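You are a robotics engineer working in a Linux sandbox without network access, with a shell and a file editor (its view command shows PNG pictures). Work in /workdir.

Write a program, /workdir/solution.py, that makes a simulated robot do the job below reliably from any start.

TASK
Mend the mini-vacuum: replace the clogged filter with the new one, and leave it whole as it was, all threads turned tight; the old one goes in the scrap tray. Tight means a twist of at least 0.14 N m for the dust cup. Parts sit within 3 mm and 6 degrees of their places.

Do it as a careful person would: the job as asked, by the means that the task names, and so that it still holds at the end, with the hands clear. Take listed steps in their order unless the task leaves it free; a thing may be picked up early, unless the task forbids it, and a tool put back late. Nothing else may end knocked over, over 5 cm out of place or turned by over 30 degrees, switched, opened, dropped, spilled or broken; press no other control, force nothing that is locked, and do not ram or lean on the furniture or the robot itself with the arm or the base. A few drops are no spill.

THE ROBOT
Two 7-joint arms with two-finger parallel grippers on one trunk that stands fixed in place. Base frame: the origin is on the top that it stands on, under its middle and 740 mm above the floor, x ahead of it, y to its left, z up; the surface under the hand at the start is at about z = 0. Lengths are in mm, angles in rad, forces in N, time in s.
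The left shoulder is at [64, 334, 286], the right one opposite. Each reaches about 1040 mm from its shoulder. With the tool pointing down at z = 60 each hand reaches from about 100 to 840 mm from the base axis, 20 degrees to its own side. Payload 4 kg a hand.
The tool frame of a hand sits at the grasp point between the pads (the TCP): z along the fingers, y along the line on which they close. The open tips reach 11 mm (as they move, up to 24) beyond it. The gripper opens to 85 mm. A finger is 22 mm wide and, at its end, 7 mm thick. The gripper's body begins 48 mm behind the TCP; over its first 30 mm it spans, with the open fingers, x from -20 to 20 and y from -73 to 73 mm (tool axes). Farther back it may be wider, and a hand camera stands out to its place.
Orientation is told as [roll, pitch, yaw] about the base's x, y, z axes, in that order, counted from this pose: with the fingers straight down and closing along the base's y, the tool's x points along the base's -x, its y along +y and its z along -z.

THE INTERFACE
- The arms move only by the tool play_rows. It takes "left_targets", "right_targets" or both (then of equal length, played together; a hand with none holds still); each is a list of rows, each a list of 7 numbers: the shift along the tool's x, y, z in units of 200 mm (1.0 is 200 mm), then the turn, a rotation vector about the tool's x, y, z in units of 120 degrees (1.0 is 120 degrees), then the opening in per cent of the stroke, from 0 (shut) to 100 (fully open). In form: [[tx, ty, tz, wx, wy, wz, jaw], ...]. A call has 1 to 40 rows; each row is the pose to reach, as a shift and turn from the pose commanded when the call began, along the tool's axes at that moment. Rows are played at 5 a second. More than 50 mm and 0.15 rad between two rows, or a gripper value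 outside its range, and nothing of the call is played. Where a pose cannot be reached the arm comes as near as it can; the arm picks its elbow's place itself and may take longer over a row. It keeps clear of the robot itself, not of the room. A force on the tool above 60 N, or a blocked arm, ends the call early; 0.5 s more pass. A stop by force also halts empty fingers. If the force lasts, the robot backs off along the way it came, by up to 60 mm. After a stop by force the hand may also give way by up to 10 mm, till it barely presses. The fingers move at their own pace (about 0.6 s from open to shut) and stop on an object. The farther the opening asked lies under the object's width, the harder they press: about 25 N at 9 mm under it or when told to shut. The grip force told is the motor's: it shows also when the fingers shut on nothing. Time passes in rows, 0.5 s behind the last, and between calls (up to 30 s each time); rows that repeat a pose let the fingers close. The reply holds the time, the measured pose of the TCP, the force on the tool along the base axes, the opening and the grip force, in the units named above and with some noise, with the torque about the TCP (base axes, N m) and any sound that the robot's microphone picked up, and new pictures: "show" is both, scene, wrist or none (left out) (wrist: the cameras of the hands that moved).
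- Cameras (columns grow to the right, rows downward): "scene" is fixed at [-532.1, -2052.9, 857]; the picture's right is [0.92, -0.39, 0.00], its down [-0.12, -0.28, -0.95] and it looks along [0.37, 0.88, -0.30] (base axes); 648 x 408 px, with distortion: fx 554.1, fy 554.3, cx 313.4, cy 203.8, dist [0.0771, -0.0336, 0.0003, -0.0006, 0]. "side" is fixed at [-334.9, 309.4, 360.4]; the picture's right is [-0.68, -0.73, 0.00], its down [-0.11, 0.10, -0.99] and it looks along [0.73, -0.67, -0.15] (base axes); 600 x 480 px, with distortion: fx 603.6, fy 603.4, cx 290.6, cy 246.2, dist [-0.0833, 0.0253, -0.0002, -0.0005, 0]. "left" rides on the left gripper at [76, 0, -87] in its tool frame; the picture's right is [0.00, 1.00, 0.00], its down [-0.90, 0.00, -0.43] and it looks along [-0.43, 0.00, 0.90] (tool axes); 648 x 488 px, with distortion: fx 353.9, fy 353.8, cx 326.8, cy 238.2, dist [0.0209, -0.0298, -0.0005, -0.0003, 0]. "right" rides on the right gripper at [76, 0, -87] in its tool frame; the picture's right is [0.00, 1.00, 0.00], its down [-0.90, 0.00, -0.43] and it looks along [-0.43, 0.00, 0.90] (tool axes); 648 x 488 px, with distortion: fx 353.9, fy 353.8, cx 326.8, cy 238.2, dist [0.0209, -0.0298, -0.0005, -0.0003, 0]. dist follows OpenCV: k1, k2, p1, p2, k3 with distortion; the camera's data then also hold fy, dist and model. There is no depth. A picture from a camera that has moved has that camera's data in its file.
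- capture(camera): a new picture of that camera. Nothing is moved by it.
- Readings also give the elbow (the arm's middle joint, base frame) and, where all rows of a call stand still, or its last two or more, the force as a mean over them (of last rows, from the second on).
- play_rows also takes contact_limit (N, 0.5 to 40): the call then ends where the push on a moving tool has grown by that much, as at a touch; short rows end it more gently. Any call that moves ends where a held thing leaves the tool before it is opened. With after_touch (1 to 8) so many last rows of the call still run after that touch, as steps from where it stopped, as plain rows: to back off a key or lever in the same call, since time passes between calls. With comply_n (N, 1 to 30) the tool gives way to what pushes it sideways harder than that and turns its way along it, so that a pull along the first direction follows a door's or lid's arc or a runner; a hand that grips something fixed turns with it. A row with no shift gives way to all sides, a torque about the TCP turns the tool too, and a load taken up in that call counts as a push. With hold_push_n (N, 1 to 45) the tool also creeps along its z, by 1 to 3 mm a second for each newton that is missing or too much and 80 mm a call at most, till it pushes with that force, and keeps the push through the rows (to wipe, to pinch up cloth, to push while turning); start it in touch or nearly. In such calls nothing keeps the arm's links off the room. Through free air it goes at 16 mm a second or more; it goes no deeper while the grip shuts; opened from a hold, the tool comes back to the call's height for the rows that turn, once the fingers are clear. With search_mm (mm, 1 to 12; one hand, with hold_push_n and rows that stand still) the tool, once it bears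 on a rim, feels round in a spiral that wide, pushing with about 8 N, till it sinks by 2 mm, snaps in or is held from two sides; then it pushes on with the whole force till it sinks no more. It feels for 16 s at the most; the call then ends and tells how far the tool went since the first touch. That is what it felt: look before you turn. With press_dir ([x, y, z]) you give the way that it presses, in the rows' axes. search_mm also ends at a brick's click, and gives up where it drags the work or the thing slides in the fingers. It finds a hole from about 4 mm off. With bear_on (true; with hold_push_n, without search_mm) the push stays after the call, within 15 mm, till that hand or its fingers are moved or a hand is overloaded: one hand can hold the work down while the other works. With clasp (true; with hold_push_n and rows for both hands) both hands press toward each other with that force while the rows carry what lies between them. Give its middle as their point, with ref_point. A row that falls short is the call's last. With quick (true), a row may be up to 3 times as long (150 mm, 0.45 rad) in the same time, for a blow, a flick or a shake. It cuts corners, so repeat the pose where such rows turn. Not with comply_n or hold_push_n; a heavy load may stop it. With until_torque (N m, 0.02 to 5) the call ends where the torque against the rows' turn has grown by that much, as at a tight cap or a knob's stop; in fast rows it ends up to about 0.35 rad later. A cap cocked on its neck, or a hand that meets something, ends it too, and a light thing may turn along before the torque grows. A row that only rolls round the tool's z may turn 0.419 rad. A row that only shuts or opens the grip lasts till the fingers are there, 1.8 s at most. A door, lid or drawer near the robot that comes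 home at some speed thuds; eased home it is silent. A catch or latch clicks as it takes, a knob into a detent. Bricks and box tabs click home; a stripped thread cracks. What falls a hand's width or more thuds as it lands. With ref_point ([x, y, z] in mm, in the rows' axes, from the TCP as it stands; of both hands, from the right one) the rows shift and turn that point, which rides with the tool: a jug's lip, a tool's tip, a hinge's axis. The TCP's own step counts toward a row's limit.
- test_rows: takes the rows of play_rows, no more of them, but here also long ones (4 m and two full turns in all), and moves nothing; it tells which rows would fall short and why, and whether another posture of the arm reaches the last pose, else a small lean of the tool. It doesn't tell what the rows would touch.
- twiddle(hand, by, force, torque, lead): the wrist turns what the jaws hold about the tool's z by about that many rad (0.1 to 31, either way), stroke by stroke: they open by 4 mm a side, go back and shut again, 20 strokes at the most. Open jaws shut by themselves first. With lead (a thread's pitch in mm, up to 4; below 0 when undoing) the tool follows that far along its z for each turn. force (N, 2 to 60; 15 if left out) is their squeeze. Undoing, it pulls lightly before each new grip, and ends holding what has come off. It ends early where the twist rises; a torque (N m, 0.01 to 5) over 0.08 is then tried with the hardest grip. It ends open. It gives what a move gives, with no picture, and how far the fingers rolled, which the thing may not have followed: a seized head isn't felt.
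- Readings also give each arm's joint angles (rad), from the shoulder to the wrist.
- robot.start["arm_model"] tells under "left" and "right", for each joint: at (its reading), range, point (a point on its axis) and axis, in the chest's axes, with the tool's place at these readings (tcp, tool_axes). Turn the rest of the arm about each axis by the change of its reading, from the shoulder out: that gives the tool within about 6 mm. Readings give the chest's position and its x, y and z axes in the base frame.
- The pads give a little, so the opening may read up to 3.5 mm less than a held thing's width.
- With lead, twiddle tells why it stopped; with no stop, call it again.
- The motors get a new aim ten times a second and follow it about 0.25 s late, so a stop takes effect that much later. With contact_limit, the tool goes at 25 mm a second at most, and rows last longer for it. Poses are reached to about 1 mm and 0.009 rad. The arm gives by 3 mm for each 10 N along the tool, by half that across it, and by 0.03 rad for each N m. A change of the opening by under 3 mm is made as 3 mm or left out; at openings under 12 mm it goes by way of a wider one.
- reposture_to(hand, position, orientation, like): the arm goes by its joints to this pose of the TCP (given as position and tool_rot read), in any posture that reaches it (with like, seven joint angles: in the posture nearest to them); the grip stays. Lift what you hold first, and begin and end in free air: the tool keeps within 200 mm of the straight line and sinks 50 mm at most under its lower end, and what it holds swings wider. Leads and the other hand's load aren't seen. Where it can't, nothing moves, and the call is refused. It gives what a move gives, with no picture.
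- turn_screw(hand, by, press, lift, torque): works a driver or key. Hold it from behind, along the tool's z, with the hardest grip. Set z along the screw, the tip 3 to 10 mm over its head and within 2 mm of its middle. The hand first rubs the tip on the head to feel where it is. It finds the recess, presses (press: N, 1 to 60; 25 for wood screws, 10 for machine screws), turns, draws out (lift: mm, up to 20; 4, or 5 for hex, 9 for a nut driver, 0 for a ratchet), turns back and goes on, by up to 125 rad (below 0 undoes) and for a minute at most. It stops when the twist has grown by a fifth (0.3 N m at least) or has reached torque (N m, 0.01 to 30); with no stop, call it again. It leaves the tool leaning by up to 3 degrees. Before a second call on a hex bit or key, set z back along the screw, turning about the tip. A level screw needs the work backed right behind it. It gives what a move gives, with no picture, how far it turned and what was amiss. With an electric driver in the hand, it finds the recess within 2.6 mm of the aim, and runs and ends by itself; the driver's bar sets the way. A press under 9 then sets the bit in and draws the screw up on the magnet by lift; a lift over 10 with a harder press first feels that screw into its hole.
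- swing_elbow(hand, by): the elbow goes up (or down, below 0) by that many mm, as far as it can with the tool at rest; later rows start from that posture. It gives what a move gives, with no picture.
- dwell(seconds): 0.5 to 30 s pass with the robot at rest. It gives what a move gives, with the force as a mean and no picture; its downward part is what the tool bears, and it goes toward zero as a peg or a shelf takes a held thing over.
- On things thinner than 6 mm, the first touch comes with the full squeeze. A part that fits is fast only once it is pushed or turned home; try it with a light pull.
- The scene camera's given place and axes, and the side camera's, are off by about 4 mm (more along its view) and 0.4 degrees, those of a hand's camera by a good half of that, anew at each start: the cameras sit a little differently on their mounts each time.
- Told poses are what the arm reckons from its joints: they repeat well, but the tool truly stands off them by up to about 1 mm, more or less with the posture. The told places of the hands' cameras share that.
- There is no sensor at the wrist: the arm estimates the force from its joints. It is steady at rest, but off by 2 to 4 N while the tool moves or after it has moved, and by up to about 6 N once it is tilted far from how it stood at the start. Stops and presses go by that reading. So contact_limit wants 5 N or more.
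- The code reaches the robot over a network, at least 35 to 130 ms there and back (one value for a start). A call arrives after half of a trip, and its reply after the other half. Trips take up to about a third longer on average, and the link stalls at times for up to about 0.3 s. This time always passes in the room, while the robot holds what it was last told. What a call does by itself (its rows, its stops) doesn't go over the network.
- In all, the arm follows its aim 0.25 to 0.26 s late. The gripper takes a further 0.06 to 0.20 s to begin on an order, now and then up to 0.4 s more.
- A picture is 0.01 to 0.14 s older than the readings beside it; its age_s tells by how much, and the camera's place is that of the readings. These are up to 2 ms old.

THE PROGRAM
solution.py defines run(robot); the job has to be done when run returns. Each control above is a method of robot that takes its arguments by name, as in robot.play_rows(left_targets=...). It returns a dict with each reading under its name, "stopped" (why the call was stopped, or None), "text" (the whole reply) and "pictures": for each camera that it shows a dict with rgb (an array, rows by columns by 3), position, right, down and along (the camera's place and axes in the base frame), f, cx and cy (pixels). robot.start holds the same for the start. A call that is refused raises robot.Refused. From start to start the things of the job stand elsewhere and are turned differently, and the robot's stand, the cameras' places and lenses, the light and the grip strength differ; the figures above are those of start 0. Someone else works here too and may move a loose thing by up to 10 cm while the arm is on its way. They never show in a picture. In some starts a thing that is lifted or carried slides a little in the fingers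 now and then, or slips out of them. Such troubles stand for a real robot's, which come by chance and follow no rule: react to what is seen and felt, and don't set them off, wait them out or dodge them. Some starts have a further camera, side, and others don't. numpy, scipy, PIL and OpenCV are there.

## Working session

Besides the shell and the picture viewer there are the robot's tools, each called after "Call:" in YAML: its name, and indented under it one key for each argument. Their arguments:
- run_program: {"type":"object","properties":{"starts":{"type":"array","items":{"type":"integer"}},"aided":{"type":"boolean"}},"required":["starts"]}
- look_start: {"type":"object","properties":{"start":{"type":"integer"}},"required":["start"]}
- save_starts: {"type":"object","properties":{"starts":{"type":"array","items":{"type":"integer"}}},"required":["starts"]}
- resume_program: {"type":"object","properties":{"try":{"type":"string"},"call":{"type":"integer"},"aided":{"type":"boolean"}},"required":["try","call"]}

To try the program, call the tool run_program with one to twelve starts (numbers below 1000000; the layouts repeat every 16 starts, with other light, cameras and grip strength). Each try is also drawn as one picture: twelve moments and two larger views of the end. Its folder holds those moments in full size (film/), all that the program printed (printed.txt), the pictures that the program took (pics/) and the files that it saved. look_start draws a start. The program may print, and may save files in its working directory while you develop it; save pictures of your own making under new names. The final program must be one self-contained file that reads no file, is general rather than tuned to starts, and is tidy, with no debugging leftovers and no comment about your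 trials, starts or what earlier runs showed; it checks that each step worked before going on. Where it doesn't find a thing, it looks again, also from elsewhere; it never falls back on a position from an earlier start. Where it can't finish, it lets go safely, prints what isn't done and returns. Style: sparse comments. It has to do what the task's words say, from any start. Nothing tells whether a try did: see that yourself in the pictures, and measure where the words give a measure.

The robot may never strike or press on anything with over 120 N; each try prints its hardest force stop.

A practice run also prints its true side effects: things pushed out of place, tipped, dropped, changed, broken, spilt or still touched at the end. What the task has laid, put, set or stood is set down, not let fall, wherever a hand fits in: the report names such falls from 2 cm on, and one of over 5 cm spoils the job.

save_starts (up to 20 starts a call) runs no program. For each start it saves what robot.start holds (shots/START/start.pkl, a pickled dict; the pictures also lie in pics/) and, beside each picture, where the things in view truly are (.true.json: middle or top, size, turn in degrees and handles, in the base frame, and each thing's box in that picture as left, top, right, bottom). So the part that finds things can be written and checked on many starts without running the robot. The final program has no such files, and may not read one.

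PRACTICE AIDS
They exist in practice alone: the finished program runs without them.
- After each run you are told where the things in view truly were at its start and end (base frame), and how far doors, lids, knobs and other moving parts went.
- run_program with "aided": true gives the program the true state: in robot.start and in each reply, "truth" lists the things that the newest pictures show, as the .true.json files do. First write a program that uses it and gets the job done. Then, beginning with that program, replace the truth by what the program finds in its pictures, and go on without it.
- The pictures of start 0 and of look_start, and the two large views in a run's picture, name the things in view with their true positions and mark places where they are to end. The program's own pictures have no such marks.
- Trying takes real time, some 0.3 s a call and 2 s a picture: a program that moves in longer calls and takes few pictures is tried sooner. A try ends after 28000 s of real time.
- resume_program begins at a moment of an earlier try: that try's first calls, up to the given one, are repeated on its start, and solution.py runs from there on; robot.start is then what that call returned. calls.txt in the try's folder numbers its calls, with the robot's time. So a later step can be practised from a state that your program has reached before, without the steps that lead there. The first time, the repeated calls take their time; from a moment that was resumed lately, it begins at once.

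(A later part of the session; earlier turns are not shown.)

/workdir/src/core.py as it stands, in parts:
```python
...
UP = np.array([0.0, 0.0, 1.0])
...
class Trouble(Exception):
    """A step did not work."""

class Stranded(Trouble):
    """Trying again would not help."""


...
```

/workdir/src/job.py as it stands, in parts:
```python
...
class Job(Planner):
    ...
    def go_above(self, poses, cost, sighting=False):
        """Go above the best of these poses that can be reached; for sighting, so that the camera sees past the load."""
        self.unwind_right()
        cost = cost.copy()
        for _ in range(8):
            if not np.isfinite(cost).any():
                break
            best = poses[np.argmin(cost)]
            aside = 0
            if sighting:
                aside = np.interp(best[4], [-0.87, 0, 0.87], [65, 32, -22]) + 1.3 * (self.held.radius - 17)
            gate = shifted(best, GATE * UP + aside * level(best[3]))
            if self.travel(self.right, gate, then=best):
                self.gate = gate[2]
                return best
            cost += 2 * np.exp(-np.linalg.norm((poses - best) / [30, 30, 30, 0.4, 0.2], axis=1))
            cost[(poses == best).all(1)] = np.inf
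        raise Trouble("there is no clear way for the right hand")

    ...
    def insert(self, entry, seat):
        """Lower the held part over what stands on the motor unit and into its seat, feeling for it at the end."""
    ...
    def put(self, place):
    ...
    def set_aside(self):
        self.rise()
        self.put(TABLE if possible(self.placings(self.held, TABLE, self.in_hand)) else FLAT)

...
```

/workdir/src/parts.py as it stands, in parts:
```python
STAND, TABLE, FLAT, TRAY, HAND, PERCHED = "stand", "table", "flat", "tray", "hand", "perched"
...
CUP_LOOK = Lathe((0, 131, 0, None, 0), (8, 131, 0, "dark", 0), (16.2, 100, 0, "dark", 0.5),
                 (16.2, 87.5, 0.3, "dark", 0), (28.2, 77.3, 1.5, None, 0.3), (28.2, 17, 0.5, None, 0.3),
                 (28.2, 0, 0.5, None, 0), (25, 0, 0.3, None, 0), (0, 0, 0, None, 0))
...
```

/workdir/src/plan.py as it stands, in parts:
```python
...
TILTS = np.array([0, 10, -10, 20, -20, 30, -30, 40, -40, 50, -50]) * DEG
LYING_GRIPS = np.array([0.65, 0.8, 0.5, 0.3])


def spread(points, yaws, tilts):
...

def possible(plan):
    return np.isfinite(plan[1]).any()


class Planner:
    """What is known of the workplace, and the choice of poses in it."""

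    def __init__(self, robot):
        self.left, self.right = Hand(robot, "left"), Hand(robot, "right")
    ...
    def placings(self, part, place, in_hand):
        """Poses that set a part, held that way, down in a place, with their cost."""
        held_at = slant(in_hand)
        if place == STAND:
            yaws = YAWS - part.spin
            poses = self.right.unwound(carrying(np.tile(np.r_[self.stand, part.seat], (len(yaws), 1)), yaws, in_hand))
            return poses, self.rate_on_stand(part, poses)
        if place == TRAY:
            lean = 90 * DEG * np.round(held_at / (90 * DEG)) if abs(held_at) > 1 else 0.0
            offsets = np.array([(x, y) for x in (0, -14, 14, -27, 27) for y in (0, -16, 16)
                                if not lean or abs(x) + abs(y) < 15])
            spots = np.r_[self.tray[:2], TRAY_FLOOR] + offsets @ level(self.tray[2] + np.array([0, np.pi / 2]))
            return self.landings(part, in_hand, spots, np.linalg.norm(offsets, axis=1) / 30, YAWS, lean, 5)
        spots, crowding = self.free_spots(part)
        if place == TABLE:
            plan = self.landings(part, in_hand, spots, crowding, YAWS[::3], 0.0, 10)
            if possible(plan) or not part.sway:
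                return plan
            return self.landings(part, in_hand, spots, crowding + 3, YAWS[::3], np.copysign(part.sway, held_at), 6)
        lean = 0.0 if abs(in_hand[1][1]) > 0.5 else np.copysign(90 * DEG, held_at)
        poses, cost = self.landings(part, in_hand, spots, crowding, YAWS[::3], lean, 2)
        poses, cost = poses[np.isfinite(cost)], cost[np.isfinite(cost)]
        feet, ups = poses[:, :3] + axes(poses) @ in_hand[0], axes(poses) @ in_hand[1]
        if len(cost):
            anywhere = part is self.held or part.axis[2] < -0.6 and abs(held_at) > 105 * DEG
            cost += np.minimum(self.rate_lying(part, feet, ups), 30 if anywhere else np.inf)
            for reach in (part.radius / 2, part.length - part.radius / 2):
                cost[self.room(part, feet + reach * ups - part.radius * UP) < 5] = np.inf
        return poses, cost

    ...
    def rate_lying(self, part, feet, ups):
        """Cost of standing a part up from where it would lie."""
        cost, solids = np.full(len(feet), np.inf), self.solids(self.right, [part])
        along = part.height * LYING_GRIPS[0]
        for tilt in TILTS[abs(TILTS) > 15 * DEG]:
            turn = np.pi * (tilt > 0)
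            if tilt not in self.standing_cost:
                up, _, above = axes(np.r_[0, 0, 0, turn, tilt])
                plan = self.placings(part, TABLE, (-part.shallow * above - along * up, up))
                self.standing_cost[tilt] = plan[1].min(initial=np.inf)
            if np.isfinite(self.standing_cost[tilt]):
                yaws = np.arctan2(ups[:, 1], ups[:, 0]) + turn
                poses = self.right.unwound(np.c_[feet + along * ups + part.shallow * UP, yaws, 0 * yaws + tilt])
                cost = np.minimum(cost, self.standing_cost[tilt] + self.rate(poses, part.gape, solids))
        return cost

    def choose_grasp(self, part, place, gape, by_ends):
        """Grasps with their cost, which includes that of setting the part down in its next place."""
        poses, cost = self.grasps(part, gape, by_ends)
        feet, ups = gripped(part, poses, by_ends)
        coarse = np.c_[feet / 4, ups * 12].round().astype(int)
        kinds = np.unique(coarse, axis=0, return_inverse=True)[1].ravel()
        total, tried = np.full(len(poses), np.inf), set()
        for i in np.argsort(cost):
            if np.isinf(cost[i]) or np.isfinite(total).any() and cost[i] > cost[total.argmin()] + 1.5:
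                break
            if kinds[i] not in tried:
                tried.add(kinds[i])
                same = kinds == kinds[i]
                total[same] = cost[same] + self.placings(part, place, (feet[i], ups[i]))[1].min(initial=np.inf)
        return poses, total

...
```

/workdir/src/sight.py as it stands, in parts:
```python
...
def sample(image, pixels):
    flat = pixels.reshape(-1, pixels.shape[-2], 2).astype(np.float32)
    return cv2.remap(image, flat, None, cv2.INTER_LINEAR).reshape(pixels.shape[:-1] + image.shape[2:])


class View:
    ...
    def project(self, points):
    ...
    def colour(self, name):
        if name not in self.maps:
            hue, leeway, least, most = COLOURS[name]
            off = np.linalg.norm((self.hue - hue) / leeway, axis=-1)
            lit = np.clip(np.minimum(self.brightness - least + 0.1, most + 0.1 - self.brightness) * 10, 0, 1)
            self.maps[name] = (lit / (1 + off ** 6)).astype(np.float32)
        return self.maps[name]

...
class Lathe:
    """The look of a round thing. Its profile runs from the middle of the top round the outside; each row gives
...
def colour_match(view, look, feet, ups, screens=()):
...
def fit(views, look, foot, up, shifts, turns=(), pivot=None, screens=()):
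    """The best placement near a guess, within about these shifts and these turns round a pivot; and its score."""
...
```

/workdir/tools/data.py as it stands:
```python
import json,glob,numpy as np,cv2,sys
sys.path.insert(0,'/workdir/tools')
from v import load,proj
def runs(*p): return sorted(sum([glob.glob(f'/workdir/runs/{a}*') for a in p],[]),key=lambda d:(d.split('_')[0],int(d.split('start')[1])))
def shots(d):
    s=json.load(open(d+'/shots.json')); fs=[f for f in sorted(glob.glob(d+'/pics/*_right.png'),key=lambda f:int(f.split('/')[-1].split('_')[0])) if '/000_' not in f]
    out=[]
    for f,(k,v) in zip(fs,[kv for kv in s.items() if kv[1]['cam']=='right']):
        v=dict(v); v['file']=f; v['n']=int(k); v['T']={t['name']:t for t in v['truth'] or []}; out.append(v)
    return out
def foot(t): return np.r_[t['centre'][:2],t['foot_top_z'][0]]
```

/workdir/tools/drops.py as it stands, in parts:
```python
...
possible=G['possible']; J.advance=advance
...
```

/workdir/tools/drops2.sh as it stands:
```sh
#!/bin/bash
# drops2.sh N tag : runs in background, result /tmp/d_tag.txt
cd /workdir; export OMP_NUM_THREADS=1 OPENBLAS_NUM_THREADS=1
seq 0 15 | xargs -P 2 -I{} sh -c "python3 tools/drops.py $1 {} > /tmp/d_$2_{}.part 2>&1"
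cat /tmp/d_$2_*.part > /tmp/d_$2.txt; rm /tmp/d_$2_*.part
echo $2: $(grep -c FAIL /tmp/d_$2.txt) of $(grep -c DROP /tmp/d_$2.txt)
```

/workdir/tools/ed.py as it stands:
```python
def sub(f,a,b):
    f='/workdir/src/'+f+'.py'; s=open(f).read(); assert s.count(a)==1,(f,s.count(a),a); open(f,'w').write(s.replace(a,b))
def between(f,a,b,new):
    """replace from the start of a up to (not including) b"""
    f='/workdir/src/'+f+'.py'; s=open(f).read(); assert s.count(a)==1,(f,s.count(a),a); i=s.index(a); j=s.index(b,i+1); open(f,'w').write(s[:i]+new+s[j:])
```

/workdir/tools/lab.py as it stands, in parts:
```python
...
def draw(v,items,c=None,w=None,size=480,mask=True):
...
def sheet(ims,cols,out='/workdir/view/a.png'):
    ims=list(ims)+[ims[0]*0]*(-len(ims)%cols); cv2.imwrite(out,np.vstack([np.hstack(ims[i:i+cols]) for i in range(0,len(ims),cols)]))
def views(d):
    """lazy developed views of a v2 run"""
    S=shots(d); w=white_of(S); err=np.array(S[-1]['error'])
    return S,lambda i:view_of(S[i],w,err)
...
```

```bash
cd /workdir && python3 - <<'E'
import sys; sys.path.insert(0,'tools')
from ed import *
sub('plan','''def possible(plan):
    return np.isfinite(plan[1]).any()
''','''def possible(plan):
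    return np.isfinite(plan[1]).any()


def outlook(plan, spare):
    """The cost of a plan if so many of its best poses should turn out to be out of the way."""
    return np.sort(plan[1])[spare:].min(initial=np.inf)
''')
sub('plan','''                plan = self.placings(part, TABLE, (-part.shallow * above - along * up, up))
                self.standing_cost[tilt] = plan[1].min(initial=np.inf)
''','''                in_hand = -part.shallow * above - along * up, up
                self.standing_cost[tilt] = outlook(self.placings(part, TABLE, in_hand), 2 * SPARE)
''')
sub('plan','''                total[same] = cost[same] + self.placings(part, place, (feet[i], ups[i]))[1].min(initial=np.inf)''',
'''                total[same] = cost[same] + outlook(self.placings(part, place, (feet[i], ups[i])), spare)''')
sub('plan','''        total, tried = np.full(len(poses), np.inf), set()''','''        total, tried, spare = np.full(len(poses), np.inf), set(), SPARE if place in (TABLE, FLAT) else 0''')
sub('plan','''LYING_GRIPS = np.array([0.65, 0.8, 0.5, 0.3])
''','''LYING_GRIPS = np.array([0.65, 0.8, 0.5, 0.3])
SPARE = 5
''')
sub('plan','''            if possible(plan) or not part.sway:''','''            if np.isfinite(outlook(plan, SPARE)) or not part.sway:''')
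sub('core','''class Stranded(Trouble):''','''class NoWay(Trouble):
    """The hand cannot get there."""


class Stranded(Trouble):''')
sub('job','''raise Trouble("there is no clear way for the right hand")''','''raise NoWay("there is no clear way for the right hand")''')
sub('job','''        self.put(TABLE if possible(self.placings(self.held, TABLE, self.in_hand)) else FLAT)''','''        try:
            self.put(TABLE)
        except NoWay:
            self.put(FLAT)''')
E
time bash tools/drops2.sh 1 v3; grep FAIL /tmp/d_v3.txt | sed -E "s/FAIL Trouble.*//" | cut -c1-250 | head -40
```

```text
v3: 10 of 128
11 2 0 1s dus DROP(177,-84,84) || dus g[0, 0] the hand canno 
11 4 0 1s foa DROP(-84,131,-164) || foa g[0, 0, 0] the hand canno 
2 5 0 1s clo DROP(-69,-79,-99) || clo g[0, 0, 0] the hand canno 
3 5 0 1s clo DROP(-93,-198,-58) || clo g[0, 0, 0] the hand canno 
4 6 0 6s new DROP(-121,116,inv) || new g[29, 15] the hand canno 
5 9 0 0s dus DROP(98,-68,5) || dus g[0, 0] the hand canno 
6 5 0 2s clo DROP(137,-220,-172) || clo g[0, 0, 0] the hand canno 
6 9 0 0s dus DROP(175,22,84) || dus g[0, 0] the hand canno 
9 2 0 1s dus DROP(178,20,94) || dus g[0, 0] the hand canno 
9 3 0 1s mes DROP(-61,127,11) || mes g[0, 0, 0] the hand canno 
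real	5m39.924s
user	9m40.551s
sys	0m48.482s
```

```bash
cd /workdir; cat > /tmp/a.py <<'E'
import sys,re,glob; sys.path.insert(0,'/workdir/tools')
from lab import *
NZ=Lathe((8, 131, 0, "dark", 0), (16.2, 100, 0, "dark", 0.5), (16.2, 87.5, 0.3, None, 0), (28, 77, 0, None, 0)); ims=[]
for d in ['runs/046_start401','runs/046_start406','runs/046_start409','runs/046_start411']+sorted(glob.glob('runs/040_start*')):
    S,V=views('/workdir/'+d); idx=[i for i,s in enumerate(S) if 'overview<close_up' in s['who']][-4:]
    if not idx: continue
    vs=[V(i) for i in idx]; c=[t for t in S[idx[0]]['truth'] if t['name']=='dust cup'][0]['centre']; f=np.r_[c[:2],118.]
    f,_,s=fit(vs,CUP_LOOK,f,UP,np.diag([3,3,3]))
    print(d,len(vs),f'{s:.2f}',np.array([colour_match(v,NZ,f[None],UP[None])[0] for v in vs]),np.array([colour_match(v,CUP_LOOK,f[None],UP[None])[0] for v in vs]))
    if d[-3:] in('401','406'): ims+=[draw(v,[(NZ,f,UP)],f+90*UP,90,330) for v in vs]
sheet(ims,4)
E
python3 /tmp/a.py; grep -n "held dust\|locate dust" runs/046_start401/log.txt | cut -c1-110 | head -30
```

```text
runs/046_start401 4 0.83 [0.89 0.88 0.88 0.88] [0.92 0.93 0.91 0.94]
runs/046_start406 4 0.83 [0.96 0.92 0.96 0.92] [0.98 0.96 0.95 0.96]
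runs/046_start409 4 0.82 [0.96 0.88 0.96 0.88] [0.98 0.94 0.98 0.94]
runs/046_start411 4 0.83 [0.92 0.96 0.92 0.95] [0.96 0.98 0.96 0.98]
runs/040_start240 4 0.86 [0.89 0.96 0.88 0.96] [0.94 0.98 0.93 0.98]
runs/040_start241 4 0.81 [0.93 0.96 0.93 0.95] [0.96 0.98 0.95 0.98]
runs/040_start242 4 0.83 [0.9  0.96 0.93 0.96] [0.94 0.98 0.97 0.98]
runs/040_start243 4 0.79 [0.9  0.95 0.89 0.96] [0.94 0.98 0.95 0.98]
runs/040_start244 4 0.82 [0.96 0.91 0.94 0.91] [0.98 0.96 0.93 0.96]
runs/040_start246 4 0.84 [0.91 0.96 0.9  0.96] [0.96 0.98 0.93 0.98]
runs/040_start247 4 0.80 [0.92 0.96 0.91 0.92] [0.96 0.95 0.96 0.95]
runs/040_start248 4 0.81 [0.88 0.96 0.88 0.96] [0.94 0.98 0.94 0.98]
runs/040_start249 1 0.82 [0.96] [0.98]
runs/040_start250 4 0.85 [0.96 0.96 0.92 0.92] [0.98 0.96 0.96 0.96]
runs/040_start251 4 0.85 [0.92 0.96 0.92 0.96] [0.96 0.98 0.96 0.98]
29:   locate dust cup 0.53 stand at[279.9 -200.2 118.0] err[-0.1 -0.2 0.0] t0
32:   locate dust cup 0.52 stand at[279.9 -200.7 118.0] err[-0.1 -0.7 0.0] t0
46:   held dust cup 0.25 0.36 0.24 0.33 in[-3.4 0.5 98.5] slant-6.2 hand at[283.9 -201.3 189.3] ax[-0.10 0.03 
49:   held dust cup 0.13 0.28 0.10 0.30 in[-38.6 0.7 85.7] slant-25.9 hand at[366.3 -327.9 93.6] ax[0.33 -0.00
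56:   held dust cup 0.19 0.21 0.16 0.24 in[-38.8 0.6 85.9] slant-26.0 hand at[416.9 -257.7 84.3] err[136.8 -57
63:   locate dust cup 0.05 None at[416.2 -258.1 -0.0] err[136.2 -58.1 -124.0] t0
85:   locate dust cup 0.84 stand at[280.9 -200.7 124.0] err[0.9 -0.7 0.0] t0
88:   locate dust cup 0.75 stand at[281.0 -200.2 124.0] err[1.0 -0.2 0.0] t0
94:   held dust cup 0.64 0.64 0.38 0.62 in[-0.7 0.1 85.1] slant-0.9 hand at[280.6 -200.5 209.0] err[0.2 -0.1 0
97:   held dust cup 0.64 0.64 0.50 0.63 in[-1.1 -0.0 85.3] slant-1.1 hand at[415.6 -243.5 84.3] err[-0.4 0.2 -
104:   locate dust cup 0.79 table at[416.5 -244.2 0.0] err[0.5 -0.2 0.0] t0
320:   locate dust cup 0.78 table at[416.3 -243.9 0.0] err[0.3 0.1 0.0] t0
323:   locate dust cup 0.08 None at[416.3 -243.9 0.0] err[69.3 48.1 0.0] t0
343:   locate dust cup 0.79 table at[347.2 -292.3 0.0] err[0.2 -0.3 0.0] t0
346:   locate dust cup 0.70 table at[347.4 -293.0 0.0] err[0.4 -1.0 0.0] t0
352:   held dust cup 0.63 0.63 0.39 0.56 in[-1.3 -0.0 85.4] slant-1.2 hand at[346.1 -292.5 84.9] ax[0.02 -0.01
355:   held dust cup 0.64 0.64 0.64 0.52 in[-1.3 0.1 85.4] slant-1.1 hand at[234.1 -184.5 208.8] ax[0.00 -0.00
365:   locate dust cup 0.81 stand at[281.1 -200.7 124.0] err[0.1 0.3 0.0] t0
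371:   locate dust cup 0.73 stand at[280.8 -199.3 124.0] err[0.8 0.7 0.0] t0
374:   locate dust cup 0.66 stand at[280.0 -199.4 124.0] err[-0.0 0.6 0.0] t0
398:   locate dust cup 0.83 stand at[280.0 -199.1 118.0] err[-0.0 -0.1 0.0] t0
```

View /workdir/view/a.png

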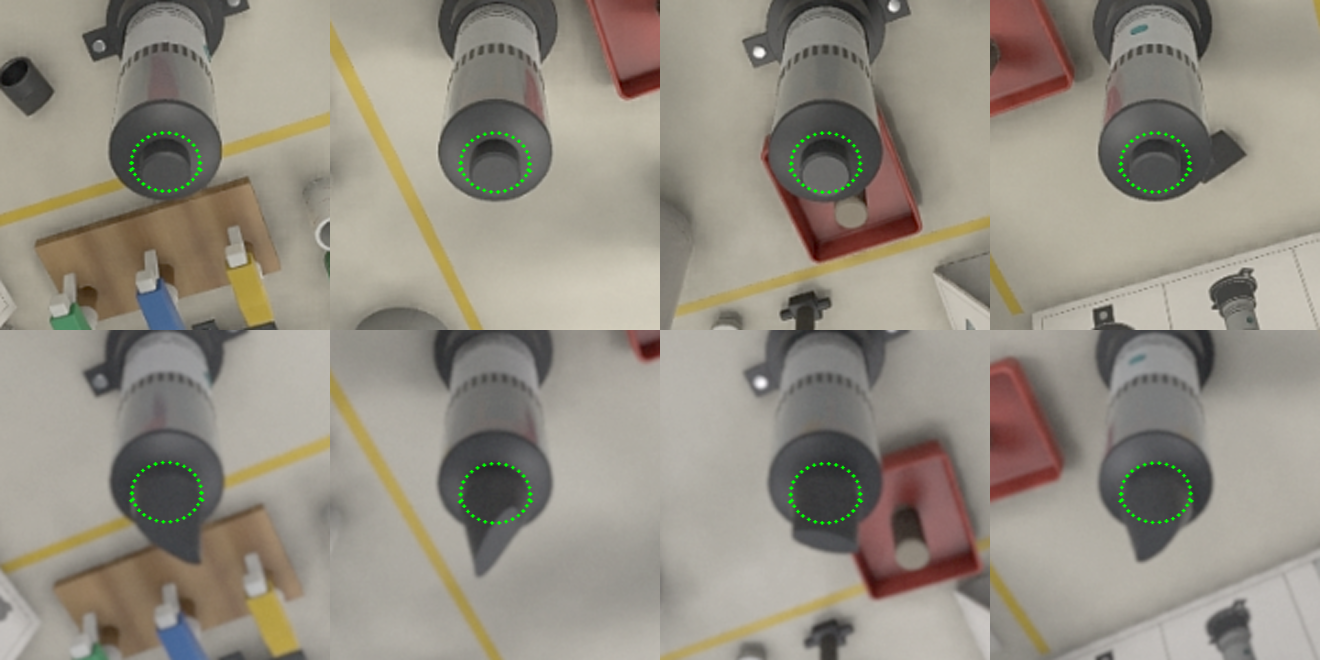

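```bash
cd /workdir && cat > /tmp/a.py <<'E'
import sys,re,glob; sys.path.insert(0,'/workdir/tools')
from lab import *
for d in ['runs/046_start401','runs/046_start406','runs/046_start409','runs/046_start411']+sorted(glob.glob('runs/040_start*'))+sorted(glob.glob('runs/038_start*')):
    S,V=views('/workdir/'+d); idx=[i for i,s in enumerate(S) if 'overview<close_up' in s['who'] or s['who'].startswith('close_up')][-4:]
    if not idx: continue
    vs=[V(i) for i in idx]; c=[t for t in S[idx[0]]['truth'] if t['name']=='dust cup'][0]['centre']; f=np.r_[c[:2],118.]
    H=np.arange(108,134,4)
    print(d[5:],len(vs),np.mean([sample(v.colour('dark'),v.project(f+H[:,None]*UP)[None])[0] for v in vs],0))
E
python3 /tmp/a.py | head -30; sed -n 30,50p runs/046_start401/log.txt | cut -c1-150
```

```text
046_start401 4 [1.   1.   0.92 0.   0.   0.   0.  ]
046_start406 4 [1.   1.   1.   1.   1.   1.   0.55]
046_start409 4 [1.   1.   1.   1.   0.97 0.98 0.53]
046_start411 4 [1.   1.   1.   1.   1.   1.   0.94]
040_start240 4 [1.   1.   1.   1.   1.   1.   0.77]
040_start241 4 [1.   1.   1.   0.99 1.   0.99 0.75]
040_start242 4 [1.   1.   1.   1.   1.   1.   0.71]
040_start243 4 [0.99 1.   1.   1.   1.   1.   0.75]
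040_start244 4 [1.   1.   1.   1.   1.   1.   0.71]
040_start246 4 [1.   1.   1.   1.   1.   1.   0.74]
040_start247 4 [0.99 1.   1.   1.   1.   1.   0.68]
040_start248 4 [1.   1.   1.   1.   1.   1.   0.68]
040_start249 2 [1.   1.   1.   1.   0.99 0.99 0.99]
040_start250 4 [1.   1.   1.   1.   1.   1.   0.58]
040_start251 4 [1.   1.   1.   1.   1.   1.   0.88]
038_start200 4 [1.   1.   1.   0.99 1.   1.   0.72]
038_start201 4 [0.99 0.99 1.   1.   1.   1.   0.73]
038_start202 4 [1.   1.   1.   1.   1.   1.   0.61]
038_start203 4 [1.   1.   1.   1.   1.   1.   0.71]
038_start204 4 [1.   1.   1.   1.   1.   1.   0.75]
038_start205 4 [1.   1.   1.   1.   1.   0.97 0.51]
038_start206 4 [1.   1.   1.   1.   1.   1.   0.79]
038_start207 4 [1.   1.   1.   1.   1.   1.   0.62]
038_start209 4 [1.  1.  1.  1.  1.  1.  0.7]
038_start211 4 [1.   1.   1.   1.   1.   1.   0.64]
038_start212 4 [1.   1.   1.   1.   1.   1.   0.77]
038_start214 4 [1.   1.   1.   1.   1.   1.   0.72]
32 t52 R  approach<grasp p[279.9 -200.0 245.3] r[-0.00 0.00 1.04] F[-1.3 -0.2 0.3] o73.9 ff0.1 q7 -2.6
33 PIC#8 approach<grasp 
   locate dust cup 0.52 stand at[279.9 -200.7 118.0] err[-0.1 -0.7 0.0] t0
34 t55 R  approach<grasp p[280.4 -200.1 203.3] r[-0.00 0.00 1.05] F[-0.6 0.3 0.7] o73.9 ff0.1 q7 -2.6
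35 t56 R  grip<grasp p[280.3 -200.1 203.5] r[-0.00 0.00 1.05] F[-0.9 0.7 0.3] o55.4 ff29.0 q7 -2.6
36 t65 R  twist<unscrew p[280.5 -200.4 206.8] r[-0.00 -0.00 0.09] F[0.2 1.0 0.6] o55.4 ff29.1 q7 2.7
37 t66 R  grip<twist p[280.5 -200.3 206.7] r[-0.00 -0.00 0.09] F[0.5 0.8 -0.2] o68.6 ff0.1 q7 2.7
38 t74 R  twist<unscrew p[280.3 -200.3 206.6] r[-0.00 -0.00 0.97] F[-0.7 -0.5 0.3] o68.6 ff0.1 q7 -2.7
39 t76 R  grip<twist p[280.3 -200.2 206.7] r[-0.00 -0.00 0.97] F[0.0 -0.2 0.3] o56.1 ff28.8 q7 -2.7
40 t83 R  twist<unscrew p[280.8 -200.9 209.9] r[0.00 0.00 -0.34] F[-0.6 0.0 -1.2] o56.1 ff28.5 q7 2.3
   twist 590 -> 590
41 t84 R  comes_free<unscrew p[280.4 -200.5 225.9] r[0.00 0.00 -0.34] F[-0.2 0.2 -3.1] o56.1 ff28.8 q7 2.3
INJECTED drop at row 1 of 6 rise<unscrew
43 t87 R  rise<unscrew p[280.5 -200.6 246.3] r[0.00 -0.00 -0.34] F[-0.5 1.9 -0.4] o31.4 ff28.2 q7 2.3
44 t88 R  rise<unscrew p[280.4 -200.8 287.8] r[0.00 -0.00 -0.34] F[-1.1 0.7 -0.2] o31.4 ff27.9 q7 2.3 heard: pop
45 PIC#9 watch_held<unscrew dust cup [280, -201, 174] y141 t0
   held dust cup 0.25 0.36 0.24 0.33 in[-3.4 0.5 98.5] slant-6.2 hand at[283.9 -201.3 189.3] ax[-0.10 0.03 0.99] err[-1.3 1.4 65.0] t0
47 t96 R  travel<go_above p[394.9 -327.3 183.1] r[0.00 0.11 -3.14] F[-1.9 -0.1 -0.2] o31.4 ff27.3 q7 -0.0
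48 PIC#10 watch_held<put crevice nozzle [397, -327, 169] y-20 t6
   held dust cup 0.13 0.28 0.10 0.30 in[-38.6 0.7 85.7] slant-25.9 hand at[366.3 -327.9 93.6] ax[0.33 -0.00 0.94] err[102.9 -127.0 -33.3] t0
49 t100 R  lower<put p[399.1 -327.8 115.4] r[-0.00 0.41 3.14] F[-1.2 0.4 -2.3] o31.4 ff27.4 q7 -0.2 right hand out of reach, approached as far as the 
```

```bash
cd /workdir && ls && wc -l src/*.py && cat build.sh
```

```text
build.sh
ex.py
lib0.py
pics
runs
shots
solution.py
src
start0
tools
view
  296 src/core.py
   90 src/dev.py
   15 src/exp.py
  101 src/eyes.py
  625 src/job.py
  103 src/parts.py
  280 src/plan.py
  271 src/sight.py
   24 src/truth_eyes.py
 1805 total
#!/bin/bash
# build.sh dev|final
cd /workdir/src
case $1 in
 dev) cat core.py sight.py parts.py eyes.py plan.py job.py dev.py ;;
 final) cat core.py sight.py parts.py eyes.py plan.py job.py ;;
esac > ../solution.py
python3 -c "import ast;ast.parse(open('/workdir/solution.py').read())" && wc -l ../solution.py
```

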